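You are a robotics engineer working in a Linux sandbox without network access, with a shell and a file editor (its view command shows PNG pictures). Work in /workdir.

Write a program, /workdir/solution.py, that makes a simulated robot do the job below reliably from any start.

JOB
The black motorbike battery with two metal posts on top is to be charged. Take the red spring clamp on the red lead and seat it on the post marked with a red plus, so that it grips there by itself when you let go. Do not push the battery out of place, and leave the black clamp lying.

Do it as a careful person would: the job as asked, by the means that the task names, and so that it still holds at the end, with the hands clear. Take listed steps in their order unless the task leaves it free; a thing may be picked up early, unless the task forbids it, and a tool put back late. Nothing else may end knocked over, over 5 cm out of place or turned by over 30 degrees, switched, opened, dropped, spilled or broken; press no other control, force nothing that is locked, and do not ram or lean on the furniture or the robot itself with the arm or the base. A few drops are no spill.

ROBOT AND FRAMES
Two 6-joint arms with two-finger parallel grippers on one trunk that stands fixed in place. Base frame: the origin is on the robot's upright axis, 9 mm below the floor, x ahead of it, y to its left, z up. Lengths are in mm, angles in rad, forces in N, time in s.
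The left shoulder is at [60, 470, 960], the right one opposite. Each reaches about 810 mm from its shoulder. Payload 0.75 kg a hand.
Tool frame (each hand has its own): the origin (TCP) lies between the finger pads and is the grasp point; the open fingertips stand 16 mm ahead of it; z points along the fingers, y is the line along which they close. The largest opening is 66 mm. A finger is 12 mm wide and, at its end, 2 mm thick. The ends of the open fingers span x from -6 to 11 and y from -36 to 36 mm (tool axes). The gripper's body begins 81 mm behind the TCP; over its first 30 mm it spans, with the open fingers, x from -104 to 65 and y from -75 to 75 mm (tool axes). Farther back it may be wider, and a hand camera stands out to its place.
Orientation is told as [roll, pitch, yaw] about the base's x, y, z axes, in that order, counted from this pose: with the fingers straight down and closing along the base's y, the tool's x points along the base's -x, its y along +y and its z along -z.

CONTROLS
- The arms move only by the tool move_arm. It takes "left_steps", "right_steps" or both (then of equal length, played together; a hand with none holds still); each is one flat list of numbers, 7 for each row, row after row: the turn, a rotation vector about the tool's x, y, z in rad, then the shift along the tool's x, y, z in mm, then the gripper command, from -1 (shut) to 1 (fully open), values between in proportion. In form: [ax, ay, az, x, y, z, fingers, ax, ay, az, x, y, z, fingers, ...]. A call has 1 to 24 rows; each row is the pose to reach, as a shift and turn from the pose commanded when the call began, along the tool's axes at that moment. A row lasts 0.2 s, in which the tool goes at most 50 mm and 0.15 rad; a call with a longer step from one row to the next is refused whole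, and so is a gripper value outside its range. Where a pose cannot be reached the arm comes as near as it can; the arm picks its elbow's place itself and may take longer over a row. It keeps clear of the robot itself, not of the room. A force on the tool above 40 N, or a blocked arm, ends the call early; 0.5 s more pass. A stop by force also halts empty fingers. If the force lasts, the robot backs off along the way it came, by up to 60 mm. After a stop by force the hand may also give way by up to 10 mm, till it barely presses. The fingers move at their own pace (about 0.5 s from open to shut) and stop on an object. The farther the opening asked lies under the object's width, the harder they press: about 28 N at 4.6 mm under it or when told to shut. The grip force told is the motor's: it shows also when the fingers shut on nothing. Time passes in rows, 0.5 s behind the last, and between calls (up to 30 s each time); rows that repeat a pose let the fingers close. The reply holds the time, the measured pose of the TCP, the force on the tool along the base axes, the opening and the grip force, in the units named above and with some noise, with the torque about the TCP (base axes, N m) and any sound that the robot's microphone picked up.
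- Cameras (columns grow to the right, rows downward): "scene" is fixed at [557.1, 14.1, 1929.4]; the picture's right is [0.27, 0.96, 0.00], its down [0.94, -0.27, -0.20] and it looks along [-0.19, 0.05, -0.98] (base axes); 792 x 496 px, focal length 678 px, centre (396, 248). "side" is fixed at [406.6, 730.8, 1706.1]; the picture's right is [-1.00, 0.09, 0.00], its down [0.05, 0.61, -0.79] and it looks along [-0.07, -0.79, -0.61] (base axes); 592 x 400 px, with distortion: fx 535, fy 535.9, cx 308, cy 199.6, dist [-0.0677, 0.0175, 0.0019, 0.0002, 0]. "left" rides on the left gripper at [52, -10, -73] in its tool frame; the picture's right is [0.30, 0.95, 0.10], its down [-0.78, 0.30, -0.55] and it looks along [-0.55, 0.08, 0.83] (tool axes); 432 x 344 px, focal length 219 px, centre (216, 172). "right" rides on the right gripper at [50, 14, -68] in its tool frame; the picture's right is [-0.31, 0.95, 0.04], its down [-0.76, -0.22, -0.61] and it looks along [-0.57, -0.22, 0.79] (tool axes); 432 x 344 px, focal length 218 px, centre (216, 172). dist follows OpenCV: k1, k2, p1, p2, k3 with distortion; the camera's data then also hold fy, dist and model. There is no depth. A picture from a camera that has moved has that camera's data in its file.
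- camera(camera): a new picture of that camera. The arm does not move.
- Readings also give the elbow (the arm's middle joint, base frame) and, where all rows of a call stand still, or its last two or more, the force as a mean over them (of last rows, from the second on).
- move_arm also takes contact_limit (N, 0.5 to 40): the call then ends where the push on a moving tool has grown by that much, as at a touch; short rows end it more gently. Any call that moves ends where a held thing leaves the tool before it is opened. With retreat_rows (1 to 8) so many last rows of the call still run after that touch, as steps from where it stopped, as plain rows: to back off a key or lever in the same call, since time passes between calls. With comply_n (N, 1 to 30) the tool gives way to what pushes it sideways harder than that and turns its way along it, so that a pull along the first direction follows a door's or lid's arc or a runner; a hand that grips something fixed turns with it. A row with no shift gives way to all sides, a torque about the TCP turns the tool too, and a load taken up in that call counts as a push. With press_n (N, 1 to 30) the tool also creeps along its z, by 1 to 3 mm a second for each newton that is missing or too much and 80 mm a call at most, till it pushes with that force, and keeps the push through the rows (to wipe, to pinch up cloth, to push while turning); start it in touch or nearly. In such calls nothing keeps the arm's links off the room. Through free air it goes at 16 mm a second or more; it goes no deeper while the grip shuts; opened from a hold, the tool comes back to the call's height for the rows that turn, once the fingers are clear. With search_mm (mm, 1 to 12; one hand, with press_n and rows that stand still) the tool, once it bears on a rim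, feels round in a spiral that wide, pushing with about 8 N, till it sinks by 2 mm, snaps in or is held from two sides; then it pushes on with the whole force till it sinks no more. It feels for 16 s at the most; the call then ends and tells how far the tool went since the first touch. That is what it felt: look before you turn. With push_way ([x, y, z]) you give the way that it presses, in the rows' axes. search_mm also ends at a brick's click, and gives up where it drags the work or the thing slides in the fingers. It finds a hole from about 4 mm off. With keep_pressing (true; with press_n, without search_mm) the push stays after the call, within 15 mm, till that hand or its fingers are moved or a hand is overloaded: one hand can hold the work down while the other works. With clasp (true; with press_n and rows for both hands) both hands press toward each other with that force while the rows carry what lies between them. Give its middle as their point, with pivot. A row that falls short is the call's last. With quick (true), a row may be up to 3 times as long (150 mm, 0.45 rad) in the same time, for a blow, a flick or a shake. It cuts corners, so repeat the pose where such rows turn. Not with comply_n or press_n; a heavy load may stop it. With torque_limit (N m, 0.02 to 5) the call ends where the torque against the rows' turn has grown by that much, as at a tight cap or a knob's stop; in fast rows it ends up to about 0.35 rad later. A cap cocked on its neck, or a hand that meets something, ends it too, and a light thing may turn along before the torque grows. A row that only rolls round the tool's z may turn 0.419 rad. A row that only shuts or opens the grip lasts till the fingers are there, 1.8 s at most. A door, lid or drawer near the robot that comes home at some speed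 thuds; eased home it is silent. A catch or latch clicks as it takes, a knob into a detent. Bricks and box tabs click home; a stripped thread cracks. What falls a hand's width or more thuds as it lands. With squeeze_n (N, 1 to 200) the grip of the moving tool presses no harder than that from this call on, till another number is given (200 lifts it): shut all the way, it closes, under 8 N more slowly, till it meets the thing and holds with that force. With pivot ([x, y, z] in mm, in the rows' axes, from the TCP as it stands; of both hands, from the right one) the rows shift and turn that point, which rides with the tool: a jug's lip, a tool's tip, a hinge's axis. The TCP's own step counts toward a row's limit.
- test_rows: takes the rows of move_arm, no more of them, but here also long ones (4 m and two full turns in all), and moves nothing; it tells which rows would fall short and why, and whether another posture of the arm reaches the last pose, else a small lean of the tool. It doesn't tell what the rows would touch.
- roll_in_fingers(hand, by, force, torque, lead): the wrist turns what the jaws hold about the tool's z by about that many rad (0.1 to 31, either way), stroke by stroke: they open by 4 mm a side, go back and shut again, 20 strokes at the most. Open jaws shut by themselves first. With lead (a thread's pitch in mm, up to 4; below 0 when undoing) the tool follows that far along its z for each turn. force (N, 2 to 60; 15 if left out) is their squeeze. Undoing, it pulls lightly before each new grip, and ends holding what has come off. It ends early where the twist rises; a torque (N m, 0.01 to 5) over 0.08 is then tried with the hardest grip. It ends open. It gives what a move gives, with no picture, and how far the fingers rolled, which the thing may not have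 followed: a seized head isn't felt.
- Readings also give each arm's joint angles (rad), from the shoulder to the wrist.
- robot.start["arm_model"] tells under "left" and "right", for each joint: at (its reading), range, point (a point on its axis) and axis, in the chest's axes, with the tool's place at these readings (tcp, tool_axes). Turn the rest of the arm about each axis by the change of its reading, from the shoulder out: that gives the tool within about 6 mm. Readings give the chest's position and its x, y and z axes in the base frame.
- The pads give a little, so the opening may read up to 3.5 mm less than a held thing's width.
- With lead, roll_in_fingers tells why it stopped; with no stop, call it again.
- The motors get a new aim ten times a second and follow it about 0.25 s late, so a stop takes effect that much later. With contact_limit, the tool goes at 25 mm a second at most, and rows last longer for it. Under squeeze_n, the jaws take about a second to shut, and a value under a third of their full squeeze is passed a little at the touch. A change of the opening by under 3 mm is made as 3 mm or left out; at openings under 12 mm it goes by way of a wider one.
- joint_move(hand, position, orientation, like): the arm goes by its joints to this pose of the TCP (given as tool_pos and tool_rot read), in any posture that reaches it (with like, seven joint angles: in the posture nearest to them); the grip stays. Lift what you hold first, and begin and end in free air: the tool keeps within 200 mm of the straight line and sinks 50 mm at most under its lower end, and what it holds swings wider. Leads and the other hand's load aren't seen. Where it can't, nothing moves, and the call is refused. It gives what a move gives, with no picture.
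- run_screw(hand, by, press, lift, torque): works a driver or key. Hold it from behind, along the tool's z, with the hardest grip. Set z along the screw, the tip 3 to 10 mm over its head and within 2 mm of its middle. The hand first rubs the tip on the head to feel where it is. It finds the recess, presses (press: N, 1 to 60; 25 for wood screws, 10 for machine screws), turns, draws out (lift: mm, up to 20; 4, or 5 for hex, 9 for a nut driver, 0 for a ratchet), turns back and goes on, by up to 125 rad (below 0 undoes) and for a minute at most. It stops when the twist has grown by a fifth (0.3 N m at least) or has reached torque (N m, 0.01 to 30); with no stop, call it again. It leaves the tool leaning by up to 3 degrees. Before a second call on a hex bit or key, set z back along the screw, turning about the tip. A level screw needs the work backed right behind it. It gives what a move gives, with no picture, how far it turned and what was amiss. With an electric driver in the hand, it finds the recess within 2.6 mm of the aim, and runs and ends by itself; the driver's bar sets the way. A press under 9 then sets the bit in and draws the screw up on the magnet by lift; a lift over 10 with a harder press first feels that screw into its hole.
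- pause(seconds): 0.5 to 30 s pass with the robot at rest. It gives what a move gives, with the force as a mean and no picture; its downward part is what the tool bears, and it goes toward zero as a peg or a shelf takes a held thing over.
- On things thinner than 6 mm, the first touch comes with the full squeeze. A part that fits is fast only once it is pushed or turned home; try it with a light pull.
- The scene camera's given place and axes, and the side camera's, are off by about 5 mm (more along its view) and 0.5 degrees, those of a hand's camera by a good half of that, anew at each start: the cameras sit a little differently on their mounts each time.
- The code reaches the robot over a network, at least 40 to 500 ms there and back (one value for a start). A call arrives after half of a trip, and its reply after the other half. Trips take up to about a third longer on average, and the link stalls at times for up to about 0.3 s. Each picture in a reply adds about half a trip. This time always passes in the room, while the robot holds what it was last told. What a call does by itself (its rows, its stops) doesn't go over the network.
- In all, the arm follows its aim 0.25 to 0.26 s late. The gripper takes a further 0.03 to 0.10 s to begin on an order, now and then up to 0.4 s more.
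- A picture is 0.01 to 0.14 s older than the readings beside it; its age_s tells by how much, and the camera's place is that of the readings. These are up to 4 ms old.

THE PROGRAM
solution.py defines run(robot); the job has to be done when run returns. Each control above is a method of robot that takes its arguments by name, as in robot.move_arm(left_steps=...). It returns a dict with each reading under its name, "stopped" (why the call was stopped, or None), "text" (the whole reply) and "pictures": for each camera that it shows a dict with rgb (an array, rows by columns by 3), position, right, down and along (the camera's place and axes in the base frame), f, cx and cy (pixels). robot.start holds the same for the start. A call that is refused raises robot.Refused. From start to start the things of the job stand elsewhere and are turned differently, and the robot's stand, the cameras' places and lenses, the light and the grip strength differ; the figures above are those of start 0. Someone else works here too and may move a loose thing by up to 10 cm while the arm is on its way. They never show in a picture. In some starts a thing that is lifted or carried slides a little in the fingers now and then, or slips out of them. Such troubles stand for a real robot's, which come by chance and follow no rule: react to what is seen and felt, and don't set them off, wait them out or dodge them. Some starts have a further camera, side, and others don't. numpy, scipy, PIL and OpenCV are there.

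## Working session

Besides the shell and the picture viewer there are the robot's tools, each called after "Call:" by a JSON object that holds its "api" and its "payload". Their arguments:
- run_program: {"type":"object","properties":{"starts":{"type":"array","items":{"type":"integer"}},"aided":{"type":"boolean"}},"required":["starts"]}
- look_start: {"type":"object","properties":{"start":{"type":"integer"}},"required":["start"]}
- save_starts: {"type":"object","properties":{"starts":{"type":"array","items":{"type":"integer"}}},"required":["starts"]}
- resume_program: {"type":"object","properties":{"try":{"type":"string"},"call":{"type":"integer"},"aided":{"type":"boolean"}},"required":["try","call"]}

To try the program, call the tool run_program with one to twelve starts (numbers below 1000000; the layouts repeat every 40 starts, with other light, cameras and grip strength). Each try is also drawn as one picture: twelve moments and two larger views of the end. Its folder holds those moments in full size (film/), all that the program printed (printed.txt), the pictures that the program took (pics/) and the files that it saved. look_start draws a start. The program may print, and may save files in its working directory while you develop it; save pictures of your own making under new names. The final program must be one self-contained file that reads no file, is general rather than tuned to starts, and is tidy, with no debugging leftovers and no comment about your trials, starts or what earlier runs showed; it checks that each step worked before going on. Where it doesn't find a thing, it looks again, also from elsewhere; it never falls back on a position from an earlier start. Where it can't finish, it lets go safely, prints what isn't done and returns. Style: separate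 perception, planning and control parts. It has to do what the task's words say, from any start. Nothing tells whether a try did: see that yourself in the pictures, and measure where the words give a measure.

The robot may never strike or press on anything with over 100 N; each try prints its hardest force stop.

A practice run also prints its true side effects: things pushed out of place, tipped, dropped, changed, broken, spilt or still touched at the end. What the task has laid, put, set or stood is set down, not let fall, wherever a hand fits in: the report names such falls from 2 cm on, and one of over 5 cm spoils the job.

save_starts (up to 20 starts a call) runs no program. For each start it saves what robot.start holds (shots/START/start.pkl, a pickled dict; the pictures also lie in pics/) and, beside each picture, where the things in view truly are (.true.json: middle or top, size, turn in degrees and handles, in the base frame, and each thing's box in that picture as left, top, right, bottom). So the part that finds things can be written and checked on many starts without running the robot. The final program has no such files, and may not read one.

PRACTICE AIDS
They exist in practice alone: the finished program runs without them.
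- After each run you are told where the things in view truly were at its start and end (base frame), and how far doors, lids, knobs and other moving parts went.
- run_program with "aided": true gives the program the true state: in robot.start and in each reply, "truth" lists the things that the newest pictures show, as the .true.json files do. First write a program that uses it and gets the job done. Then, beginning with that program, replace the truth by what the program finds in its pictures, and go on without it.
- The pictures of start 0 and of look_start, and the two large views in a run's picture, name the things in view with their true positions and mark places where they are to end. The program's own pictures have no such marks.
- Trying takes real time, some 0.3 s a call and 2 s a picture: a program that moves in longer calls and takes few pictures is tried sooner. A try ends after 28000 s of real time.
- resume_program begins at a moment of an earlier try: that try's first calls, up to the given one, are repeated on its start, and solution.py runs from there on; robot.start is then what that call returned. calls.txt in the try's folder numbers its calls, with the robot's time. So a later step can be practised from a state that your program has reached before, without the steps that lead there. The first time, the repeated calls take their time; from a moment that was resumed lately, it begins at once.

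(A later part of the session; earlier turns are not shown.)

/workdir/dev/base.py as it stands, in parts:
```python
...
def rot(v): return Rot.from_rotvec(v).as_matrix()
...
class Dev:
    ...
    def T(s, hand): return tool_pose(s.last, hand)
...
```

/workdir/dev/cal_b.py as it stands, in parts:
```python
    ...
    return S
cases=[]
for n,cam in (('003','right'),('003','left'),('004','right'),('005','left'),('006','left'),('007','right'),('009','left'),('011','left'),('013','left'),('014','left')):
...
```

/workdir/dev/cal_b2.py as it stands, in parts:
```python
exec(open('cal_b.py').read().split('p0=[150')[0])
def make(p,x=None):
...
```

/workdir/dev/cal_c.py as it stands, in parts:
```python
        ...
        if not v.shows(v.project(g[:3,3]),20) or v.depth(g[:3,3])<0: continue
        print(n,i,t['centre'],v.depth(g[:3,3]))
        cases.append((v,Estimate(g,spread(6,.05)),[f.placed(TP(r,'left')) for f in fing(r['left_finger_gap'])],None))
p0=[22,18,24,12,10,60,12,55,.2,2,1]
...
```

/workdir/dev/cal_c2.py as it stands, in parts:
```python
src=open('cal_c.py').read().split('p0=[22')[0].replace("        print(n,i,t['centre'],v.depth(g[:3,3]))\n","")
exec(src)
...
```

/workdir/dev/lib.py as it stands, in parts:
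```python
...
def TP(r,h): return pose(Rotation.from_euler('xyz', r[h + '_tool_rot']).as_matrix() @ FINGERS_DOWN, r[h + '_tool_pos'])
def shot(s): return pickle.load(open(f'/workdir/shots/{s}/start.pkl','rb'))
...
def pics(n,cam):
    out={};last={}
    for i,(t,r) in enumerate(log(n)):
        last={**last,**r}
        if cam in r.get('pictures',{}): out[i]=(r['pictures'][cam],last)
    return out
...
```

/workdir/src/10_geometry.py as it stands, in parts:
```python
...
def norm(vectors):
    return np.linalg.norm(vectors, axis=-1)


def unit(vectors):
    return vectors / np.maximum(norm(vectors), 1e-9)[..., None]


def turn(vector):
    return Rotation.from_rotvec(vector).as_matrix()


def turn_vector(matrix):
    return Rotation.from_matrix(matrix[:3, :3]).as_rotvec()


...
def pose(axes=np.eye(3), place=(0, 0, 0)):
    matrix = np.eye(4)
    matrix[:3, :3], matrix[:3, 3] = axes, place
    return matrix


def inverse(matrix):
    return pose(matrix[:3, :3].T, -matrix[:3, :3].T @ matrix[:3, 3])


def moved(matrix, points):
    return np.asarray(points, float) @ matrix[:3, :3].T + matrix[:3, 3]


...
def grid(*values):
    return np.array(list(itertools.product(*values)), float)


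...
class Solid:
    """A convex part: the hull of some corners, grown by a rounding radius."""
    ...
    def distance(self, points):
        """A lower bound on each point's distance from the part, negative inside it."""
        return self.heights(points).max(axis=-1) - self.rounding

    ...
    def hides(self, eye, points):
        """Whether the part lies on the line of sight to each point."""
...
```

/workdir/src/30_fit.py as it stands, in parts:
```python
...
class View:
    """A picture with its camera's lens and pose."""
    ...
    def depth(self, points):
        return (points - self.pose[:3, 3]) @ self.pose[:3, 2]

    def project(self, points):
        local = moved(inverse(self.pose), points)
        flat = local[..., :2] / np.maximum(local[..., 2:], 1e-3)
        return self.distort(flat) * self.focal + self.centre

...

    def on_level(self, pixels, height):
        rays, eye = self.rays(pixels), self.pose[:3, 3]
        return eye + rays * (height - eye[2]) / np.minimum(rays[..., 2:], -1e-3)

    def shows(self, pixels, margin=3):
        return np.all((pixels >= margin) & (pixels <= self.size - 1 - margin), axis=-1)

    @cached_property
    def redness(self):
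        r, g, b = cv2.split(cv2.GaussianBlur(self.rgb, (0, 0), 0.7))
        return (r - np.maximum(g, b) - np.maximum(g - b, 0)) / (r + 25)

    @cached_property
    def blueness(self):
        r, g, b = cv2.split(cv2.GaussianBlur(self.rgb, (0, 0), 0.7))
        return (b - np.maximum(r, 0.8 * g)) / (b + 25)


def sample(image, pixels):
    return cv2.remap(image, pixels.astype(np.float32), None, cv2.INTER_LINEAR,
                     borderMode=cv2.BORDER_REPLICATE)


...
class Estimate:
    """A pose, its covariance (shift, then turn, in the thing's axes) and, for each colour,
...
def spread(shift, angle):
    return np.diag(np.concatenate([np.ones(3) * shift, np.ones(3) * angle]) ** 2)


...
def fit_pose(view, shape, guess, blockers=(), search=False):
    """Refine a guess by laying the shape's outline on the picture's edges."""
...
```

View /tmp/a.png

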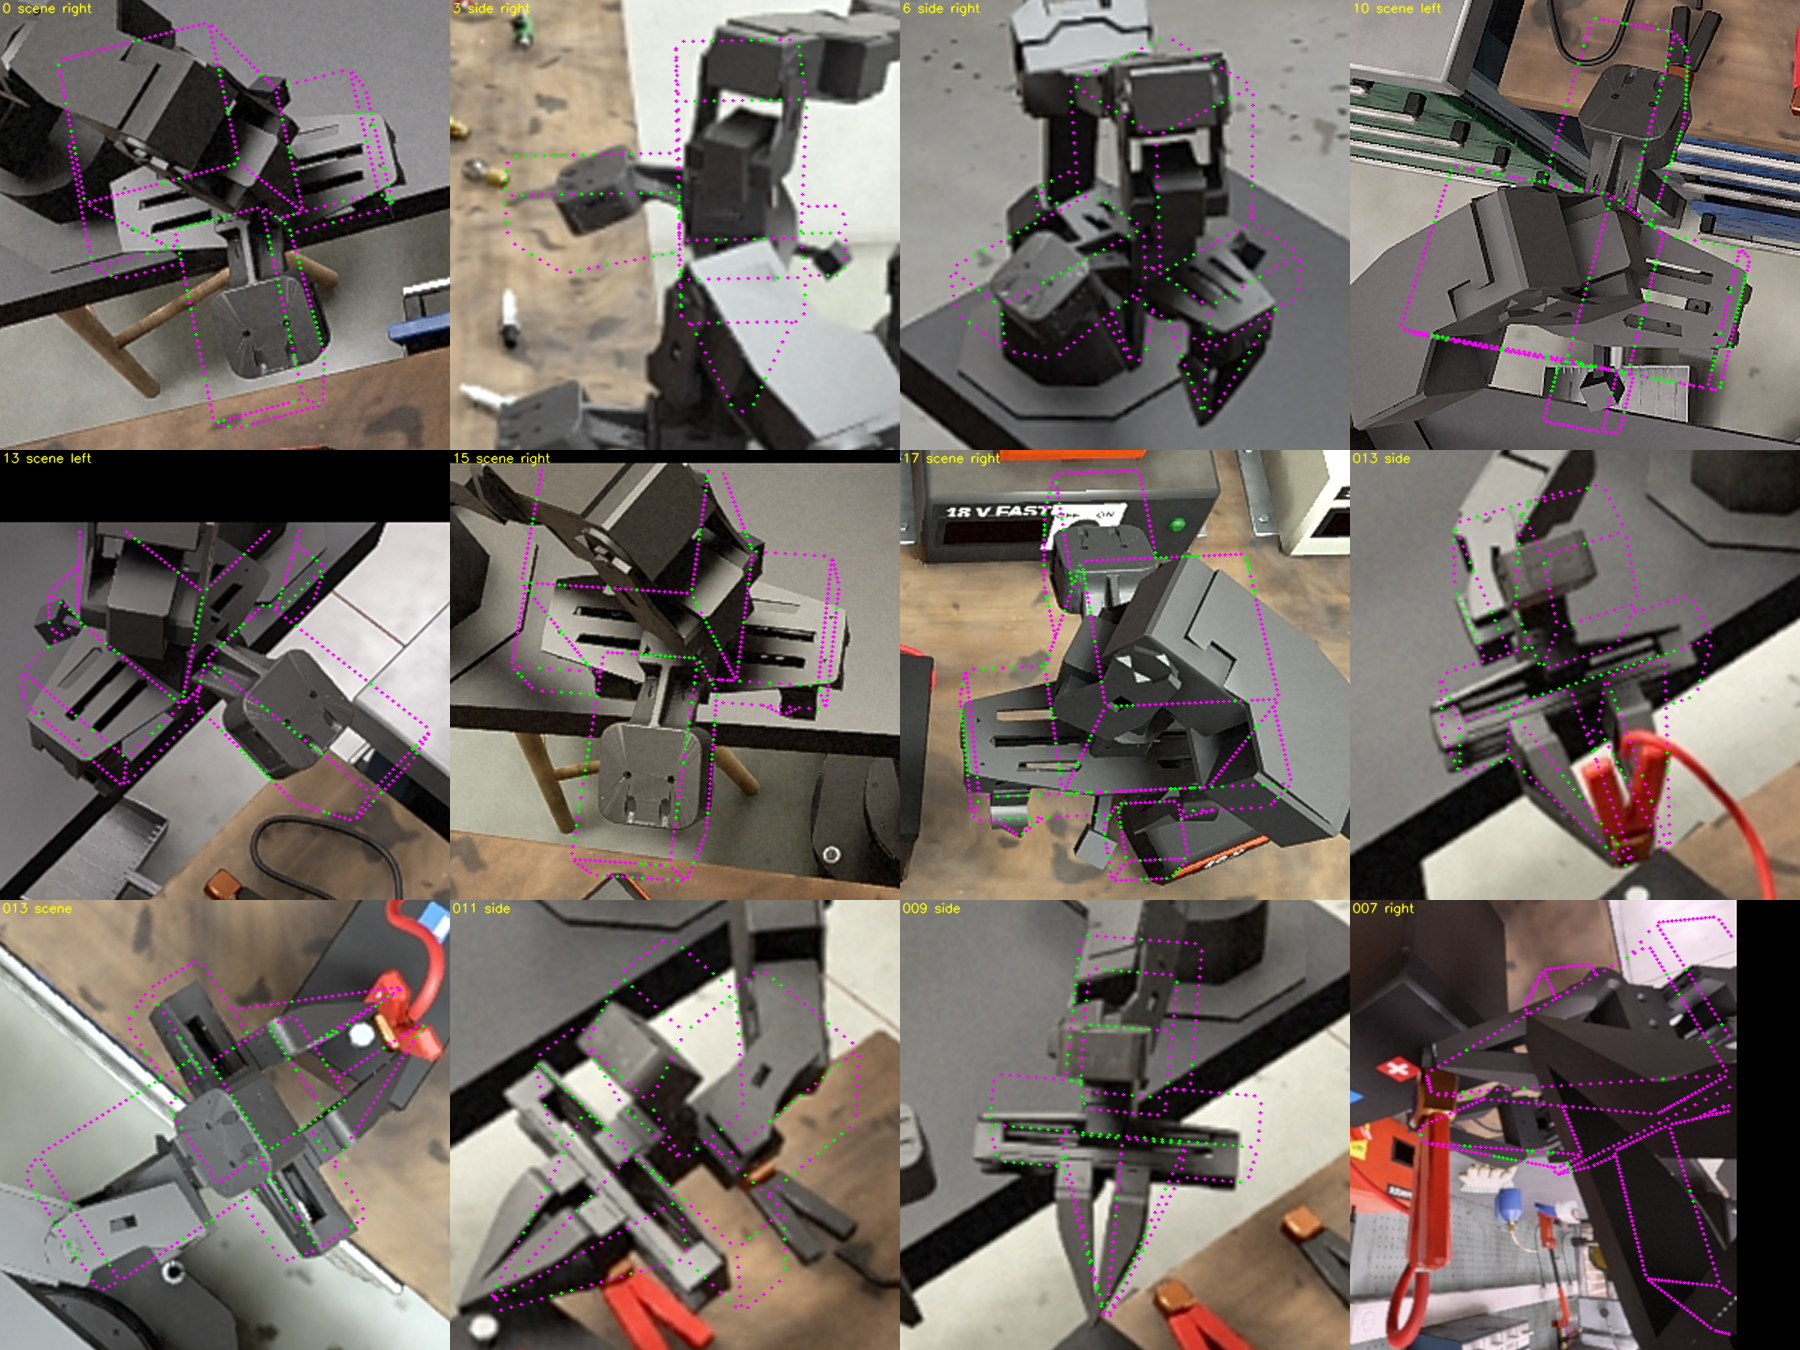

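```bash
cd /workdir && cat > src/20_shapes.py <<'EOF'
# ==================================================================================================
# Shapes
# ==================================================================================================

# Clamp frame: origin on the jaw's end face, z towards the handles, y across them, x up as it lies.
JAW_THICKNESS, JAW_WIDTH, JAW_LENGTH = 18.0, 22.0, 24.5
LYING_SLOPE = 0.07

# Battery frame: origin in the middle of the lid, x towards the plus post, z up.
BATTERY_HEIGHT = 120.0
POST_TOP = np.array([53.6, 0.0, 16.0])
LABEL_SIDE, LABEL_SPACING = 18.9, 53.4

# Tool frame: origin between the pads, z along the fingers, y as they close, x to the camera's side.
FINGERTIP = np.array([3.3, 0.0, 16.2])
FULL_OPENING = 66.0


def rounded_box(size, middle, colour, rounding, axes=np.eye(3)):
    return Solid(box(np.subtract(size, 2 * rounding), middle, axes), colour, rounding)


def clamp_shape():
    jaw = rounded_box((JAW_THICKNESS, JAW_WIDTH, JAW_LENGTH), Z * JAW_LENGTH / 2, 'copper', 3.0)
    handles = [rounded_box((9.6, 15.7, 61.0), (0, 11.0 * side, 54.2), 'red', 2.8,
                           turn(-0.16 * side * X)) for side in (1, -1)]
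    return [jaw, *handles]


def battery_shape():
    shape = [rounded_box((150, 87.3, 17.5), (0, 0, -8.75), 'case', 1.0),
             rounded_box((146.4, 83.7, 105), (0, 0, 52.5 - BATTERY_HEIGHT), 'case', 1.0)]
    post = np.array([[radius * np.cos(angle), radius * np.sin(angle), height]
                     for angle in np.arange(8) * np.pi / 4
                     for radius, height in ((6.7, 0), (6.7, 14.6), (5.2, POST_TOP[2] - 0.3))])
    for side, colour in ((1, 'red'), (-1, 'blue')):
        shape.append(Solid(post + side * POST_TOP[0] * X, colour + ' post'))
        shape.append(Solid(box((LABEL_SIDE, LABEL_SIDE, 0.1), (side * LABEL_SPACING / 2, 0, 0.6)),
                           colour))
    return shape


def finger_shape(opening, length=75.0):
    """The two wedge-shaped fingers, from their tips back."""
    tip = grid((-1.8, 8.4), (0, 0.4), [FINGERTIP[2]])
    root = tip + length * grid((-0.302, 0.229), (0.07, 0.36), [-1])
    corners = np.vstack([tip, root]) + Y * opening / 2
    return [Solid(corners * (1, side, 1), 'dark') for side in (1, -1)]


CLAMP, BATTERY = clamp_shape(), battery_shape()


EOF
cd dev && cat > err.py <<'EOF'
exec(open('lib.py').read())
exec(open('cal_b.py').read().split('p0=[150')[0].split('cases=[]')[1].join(['cases=[]','']))
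d=shot(2);corr={}
for h in ('left','right'):
    v=View(d['pictures'][h]);T=TP(d,h);w=fit_pose(v,finger_shape(66,40),Estimate(T,spread(3,.006)),(),True).pose
    corr[h]=inverse(T)@w;print(h,corr[h][:3,3])
for k in (0,1,6,10,18,19,22,24,25,26,29,32):
    v,g,b,x=cases[k];n,i=x.split();h='right' if k<2 else 'left';r=pics(n,h)[int(i)][1]
    w=fit_pose(v,BATTERY,g,b,True);T=TP(r,h);Tt=g.pose@inverse(w.pose)@T@corr[h]
    print(x,T[:3,3],T[:3,2],'pos err',Tt[:3,3]-T[:3,3],'rot(tool)',turn_vector(inverse(T)@Tt)*57.3,'rot(base)',turn_vector(Tt@inverse(T))*57.3)
exec(open('cal_c.py').read().split('p0=[22')[0].replace("        print(n,i,t['centre'],v.depth(g[:3,3]))\n","").replace("],None))","],(n,i,r)))"))
for v,g,b,(n,i,r) in cases:
    w=fit_pose(v,CLAMP,g,b,True);T=TP(r,'left');Tt=g.pose@inverse(w.pose)@T@corr['left']
    print(n,i,T[:3,3],T[:3,2],'pos err',Tt[:3,3]-T[:3,3],'rot(tool)',turn_vector(inverse(T)@Tt)*57.3,'sd',np.sqrt(np.diag(w.covariance))*[1,1,1,57,57,57], 'tip in clamp',moved(inverse(w.pose)@T@corr['left'],FINGERTIP))
EOF
python err.py
```

```text
left [-1.77  2.64  0.05]
right [-0.88  3.65  5.17]
003 6 [ 399.5  -59.1 1061.7] [ 0.26  0.41 -0.87] pos err [ 1.28  3.12 -1.73] rot(tool) [ 2.42  0.17 -7.61] rot(base) [-3.23 -4.84  5.47]
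004 2 [ 399.5  -58.9 1061.5] [ 0.26  0.41 -0.87] pos err [ 1.21  3.41 -1.54] rot(tool) [ 2.53  0.17 -7.55] rot(base) [-3.3  -4.86  5.38]
005 9 [ 438.2   24.3 1069.6] [ 0.69 -0.72  0.01] pos err [ -6.25 -13.99   2.84] rot(tool) [ 3.13 -0.88  1.97] rot(base) [ 0.72 -2.07 -3.11]
006 8 [ 435.3   22.  1067.3] [ 0.69 -0.72  0.02] pos err [ -8.19 -13.45   2.59] rot(tool) [ 3.47 -0.98  2.21] rot(base) [ 0.86 -2.35 -3.42]
009 27 [ 434.    19.8 1083.2] [ 0.63 -0.65 -0.43] pos err [ 1.13 -6.83 -6.97] rot(tool) [-0.32  1.13  3.42] rot(base) [ 3.05 -1.53 -1.18]
009 29 [ 432.9   20.6 1073.3] [ 0.63 -0.66 -0.41] pos err [ 1.44 -7.27 -6.98] rot(tool) [-0.46  0.87  3.37] rot(base) [ 2.89 -1.75 -0.96]
011 21 [ 433.3   15.4 1069.7] [-0.03 -0.97 -0.23] pos err [ -9.75  -6.32 -10.95] rot(tool) [3.1  3.01 1.34] rot(base) [ 3.   -0.69 -3.32]
013 21 [ 443.7   11.9 1063.4] [ 0.94 -0.25 -0.24] pos err [ 1.45 -7.41  6.53] rot(tool) [ 0.47 -2.29  1.98] rot(base) [ 1.16 -2.68 -0.91]
013 24 [ 419.1   -8.2 1048.3] [ 0.92 -0.31 -0.22] pos err [ 0.82 -8.28  6.44] rot(tool) [ 0.13 -2.64  2.06] rot(base) [ 1.05 -3.13 -0.57]
014 3 [ 427.2    9.8 1058. ] [ 0.93 -0.29 -0.23] pos err [ 0.79 -7.9   6.19] rot(tool) [ 0.47 -2.64  2.09] rot(base) [ 1.06 -3.09 -0.92]
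014 29 [ 424.9   12.2 1010.2] [ 0.92 -0.29 -0.25] pos err [  1.66 -10.14   8.6 ] rot(tool) [-0.87 -0.88  0.55] rot(base) [ 0.47 -1.04  0.72]
014 56 [ 425.2    6.3 1010.4] [ 0.92 -0.29 -0.26] pos err [  3.25 -11.01   9.15] rot(tool) [-1.7  -2.17  0.58] rot(base) [ 0.33 -2.33  1.56]
002 0 [ 292.9  201.3 1163.5] [-0.    0.01 -1.  ] pos err [ 8.64 18.36  0.75] rot(tool) [-0.42 -0.21 -1.04] sd [4.78 1.06 2.33 0.96 2.14 2.67] tip in clamp [245.01 -77.84 -95.21]
002 2 [ 413.9  143.1 1016.9] [-0.    0.01 -1.  ] pos err [ 3.49  3.76 -2.33] rot(tool) [-3.54 -1.46 -0.36] sd [1.95 0.27 0.33 0.25 1.22 1.45] tip in clamp [103.77  -5.95  31.16]
002 5 [419.4 142.6 940.1] [-0.  0. -1.] pos err [ 3.79  2.8  -1.63] rot(tool) [-4.14 -1.39  0.6 ] sd [0.68 0.16 0.14 0.15 0.48 0.77] tip in clamp [28.27 -4.63 42.26]
002 8 [420.1 142.  907.7] [ 0. -0. -1.] pos err [ 3.89  2.84 -1.06] rot(tool) [-4.25 -0.99  0.93] sd [0.35 0.11 0.09 0.11 0.28 0.55] tip in clamp [-3.43 -4.05 45.25]
009 0 [ 292.9  201.3 1163.5] [-0.    0.01 -1.  ] pos err [ 8.64 18.36  0.75] rot(tool) [-0.42 -0.21 -1.04] sd [4.78 1.06 2.33 0.96 2.14 2.67] tip in clamp [245.01 -77.84 -95.21]
009 2 [ 365.9  155.3 1093.3] [-0.38 -0.   -0.93] pos err [ 6.55 11.34 -2.89] rot(tool) [-0.79  0.19 -1.11] sd [3.6  0.53 0.79 0.52 1.92 2.31] tip in clamp [178.37 -24.75 -25.41]
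009 6 [ 390.6  142.2 1004.3] [-0.5   0.   -0.86] pos err [ 3.44  6.66 -0.97] rot(tool) [-1.62  0.08 -0.54] sd [2.43 0.34 0.33 0.33 1.68 1.88] tip in clamp [94.26 -7.3   0.34]
009 9 [391.3 143.8 924.8] [-0.5   0.01 -0.87] pos err [ 1.96  3.44 -3.26] rot(tool) [-3.92 -1.19 -0.97] sd [0.87 0.2  0.14 0.17 0.63 0.7 ] tip in clamp [12.42 -6.45  5.59]
009 12 [392.4 141.3 906.6] [-0.49 -0.01 -0.87] pos err [ 1.38  3.64 -3.28] rot(tool) [-3.97 -1.6  -0.64] sd [0.58 0.16 0.12 0.14 0.4  0.56] tip in clamp [-5.97 -3.92  7.72]
009 15 [392.9 141.2 905.4] [-0.48 -0.02 -0.87] pos err [ 1.19  3.83 -3.11] rot(tool) [-4.04 -1.53 -0.55] sd [0.57 0.15 0.12 0.13 0.39 0.53] tip in clamp [-7.   -3.92  8.11]
011 0 [ 292.9  201.3 1163.5] [-0.    0.01 -1.  ] pos err [ 8.64 18.36  0.75] rot(tool) [-0.42 -0.21 -1.04] sd [4.78 1.06 2.33 0.96 2.14 2.67] tip in clamp [245.01 -77.84 -95.21]
011 2 [386.7 136.6 992.4] [-0.32  0.02 -0.95] pos err [ 4.25  3.48 -2.26] rot(tool) [-3.47 -0.54 -1.  ] sd [1.89 0.36 0.36 0.3  1.19 1.5 ] tip in clamp [79.11  0.7   1.12]
011 5 [386.5 139.5 926.5] [-0.29 -0.   -0.96] pos err [ 3.34  3.49 -1.67] rot(tool) [-4.22 -0.49 -0.33] sd [0.85 0.22 0.23 0.18 0.54 0.75] tip in clamp [13.67 -2.14  5.03]
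011 7 [386.3 139.2 906.5] [-0.29  0.   -0.96] pos err [ 3.    3.76 -1.33] rot(tool) [-4.28 -0.07 -0.22] sd [0.56 0.19 0.18 0.16 0.35 0.55] tip in clamp [-5.93 -2.17  5.76]
013 3 [389.8 136.9 995.4] [-0.31  0.03 -0.95] pos err [ 2.57  5.28 -2.82] rot(tool) [-3.2  -0.99 -0.26] sd [2.01 0.37 0.35 0.31 1.29 1.52] tip in clamp [81.6   0.56  3.64]
013 6 [387.9 137.7 926.2] [-0.3   0.01 -0.95] pos err [ 3.03  3.96 -1.06] rot(tool) [-4.68 -0.07  0.11] sd [0.82 0.24 0.21 0.2  0.52 0.75] tip in clamp [14.22  0.95  6.99]
013 8 [387.2 137.5 906.2] [-0.3   0.01 -0.95] pos err [ 2.84  4.37 -1.17] rot(tool) [-4.58  0.    0.38] sd [0.53 0.19 0.17 0.16 0.33 0.53] tip in clamp [-5.9   0.79  7.47]
```

```bash
cd /workdir && cat > src/35_find.py <<'EOF'
def colour_matches(view, shape, resting, middle, radius, count=3, cell=2.5):
    """Poses near a point, on its level, at which the shape's red and blue parts suit the view."""
    steps = np.arange(-radius, radius, cell)
    places = (grid(steps, steps, [0]) + middle).reshape(len(steps), -1, 3)
    pixels = view.project(places)
    seen = view.shows(pixels) & (view.depth(places) > 15)
    maps = {colour: np.clip(sample(view.tint(colour), pixels), 0, 0.5) * seen
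            for colour in {'red', 'blue'} & {part.colour for part in shape}}
    steps = np.arange(-40, 41) * cell
    window = grid(steps, steps, [0]).reshape(len(steps), -1, 3)
    turns = [turn(Z * yaw) @ resting for yaw in np.arange(48) * np.pi / 24]
    best, best_turn = np.zeros(seen.shape), np.zeros(seen.shape, int)
    for index, axes in enumerate(turns):
        scores = []
        for colour, tint in maps.items():
            away = np.min([part.distance(window @ axes) for part in shape
                           if part.colour == colour], axis=0)
            inside, around = away < 1.5, (away > 3) & (away < 12)
            scores.append(cv2.filter2D(tint, -1, inside / inside.sum() - around / around.sum(),
                                       borderType=cv2.BORDER_CONSTANT))
        score = np.min(scores, axis=0)
        best_turn[score > best] = index
        best = np.maximum(best, score)
    matches = []
    least = max(0.05, 0.5 * best.max())
    while len(matches) < count and best.max() > least:
        peak = np.unravel_index(best.argmax(), best.shape)
        matches.append(pose(turns[best_turn[peak]], places[peak]))
        best[norm(places - places[peak]) < 40] = 0
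    return matches


def colour_share(view, shape, where, colour, blockers=()):
    """The share of a shape's parts of one colour, as far as in view, that show this colour."""
    blends = np.random.default_rng(0).dirichlet(np.full(8, 0.5), 80)
    points = moved(where, np.vstack([blends @ part.corners for part in shape
                                     if part.colour == colour]))
    seen = view.shows(view.project(points))
    for blocker in blockers:
        seen &= ~blocker.hides(view.pose[:3, 3], points)
    tinted = sample(view.tint(colour), view.project(points)[None])[0] > 0.15
    return np.sum(tinted & seen) / max(seen.sum(), 20)


def candidates(view, shape, resting, middle, radius, depth_spread, blockers=()):
    """Fitted poses at which the shape may rest near a point."""
    for where in colour_matches(view, shape, resting, middle, radius):
        sight = unit(moved(inverse(where), view.pose[:3, 3])) * depth_spread
        guess = Estimate(where, spread(3, 0.06) + np.outer(sight, sight))
        yield fit_pose(view, shape, guess, blockers, search=True)


EOF
python - <<'EOF'
s=open('/workdir/src/30_fit.py').read()
a=s.index("    @cached_property\n    def redness");b=s.index("def sample")
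s=s[:a]+'''    def tint(self, colour):
        """How red or how blue each pixel is, from about 0 to 1."""
        r, g, b = cv2.split(cv2.GaussianBlur(self.rgb, (0, 0), 0.7))
        if colour == 'red':
            return (r - np.maximum(g, b) - np.maximum(g - b, 0)) / (r + 25)
        return (b - np.maximum(r, 0.8 * g)) / (b + 25)


'''+s[b:]
open('/workdir/src/30_fit.py','w').write(s+'\n')
s=open('/workdir/src/20_shapes.py').read()
s=s.replace("LYING_SLOPE = 0.07\n","LYING_SLOPE = 0.07\nLYING = turn(Y * (np.pi / 2 + LYING_SLOPE)) @ turn(Z * np.pi)\n")
open('/workdir/src/20_shapes.py','w').write(s)
EOF
cd dev && cat > t_find.py <<'EOF'
exec(open('lib.py').read())
def truth(s):
    T={}
    for f in glob.glob(f'/workdir/shots/{s}/pics/*.true.json'):
        j=json.load(open(f))
        for t in (j if isinstance(j,list) else j['things']): T[(t['name'],tuple(t.get('centre',())))]=t
    b=[t for t in T.values() if t['name']=='motorbike battery'][0]
    c=min([t for t in T.values() if t['name']=='charging clamp'],key=lambda t:t['centre'][1])
    return pose(turn(Z*np.radians(b['yaw'])),b['centre'])@pose(place=(0,0,52)), pose(turn(Z*np.radians(c['yaw']+90))@LYING,c['centre'])@pose(place=(0,0,-43))
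if __name__=='__main__':
  for s in range(20):
    d=shot(s);B,C=truth(s)
    for cam in ('scene','side'):
        if cam not in d['pictures']: continue
        v=View(d['pictures'][cam]);t=time.time()
        for e in candidates(v,BATTERY,np.eye(3),np.array([450,0,1000]),850,50):
            print(s,cam,'B',e.pose[:3,3]-B[:3,3],turn_vector(inverse(B)@e.pose)*57.3,{k:round(float(x),2) for k,x in e.support.items()},[round(float(colour_share(v,BATTERY,e.pose,c)),2) for c in ('red','blue')])
        for e in candidates(v,CLAMP,LYING,B[:3,3]-Z*111,600,12):
            print(s,cam,'C',e.pose[:3,3]-C[:3,3],turn_vector(inverse(C)@e.pose)*57.3,{k:round(float(x),2) for k,x in e.support.items()},round(colour_share(v,CLAMP,e.pose,'red'),2),round(time.time()-t,1))
EOF
python t_find.py
```

```text
Traceback (most recent call last):
  File "/workdir/dev/t_find.py", line 16, in <module>
    for e in candidates(v,BATTERY,np.eye(3),np.array([450,0,1000]),850,50):
             ~~~~~~~~~~^^^^^^^^^^^^^^^^^^^^^^^^^^^^^^^^^^^^^^^^^^^^^^^^^^^
  File "/workdir/src/35_find.py", line 49, in candidates
    guess = Estimate(where, spread(3, 0.06) + np.outer(sight, sight))
                            ~~~~~~~~~~~~~~~~^~~~~~~~~~~~~~~~~~~~~~~~
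ValueError: operands could not be broadcast together with shapes (6,6) (3,3) 
```

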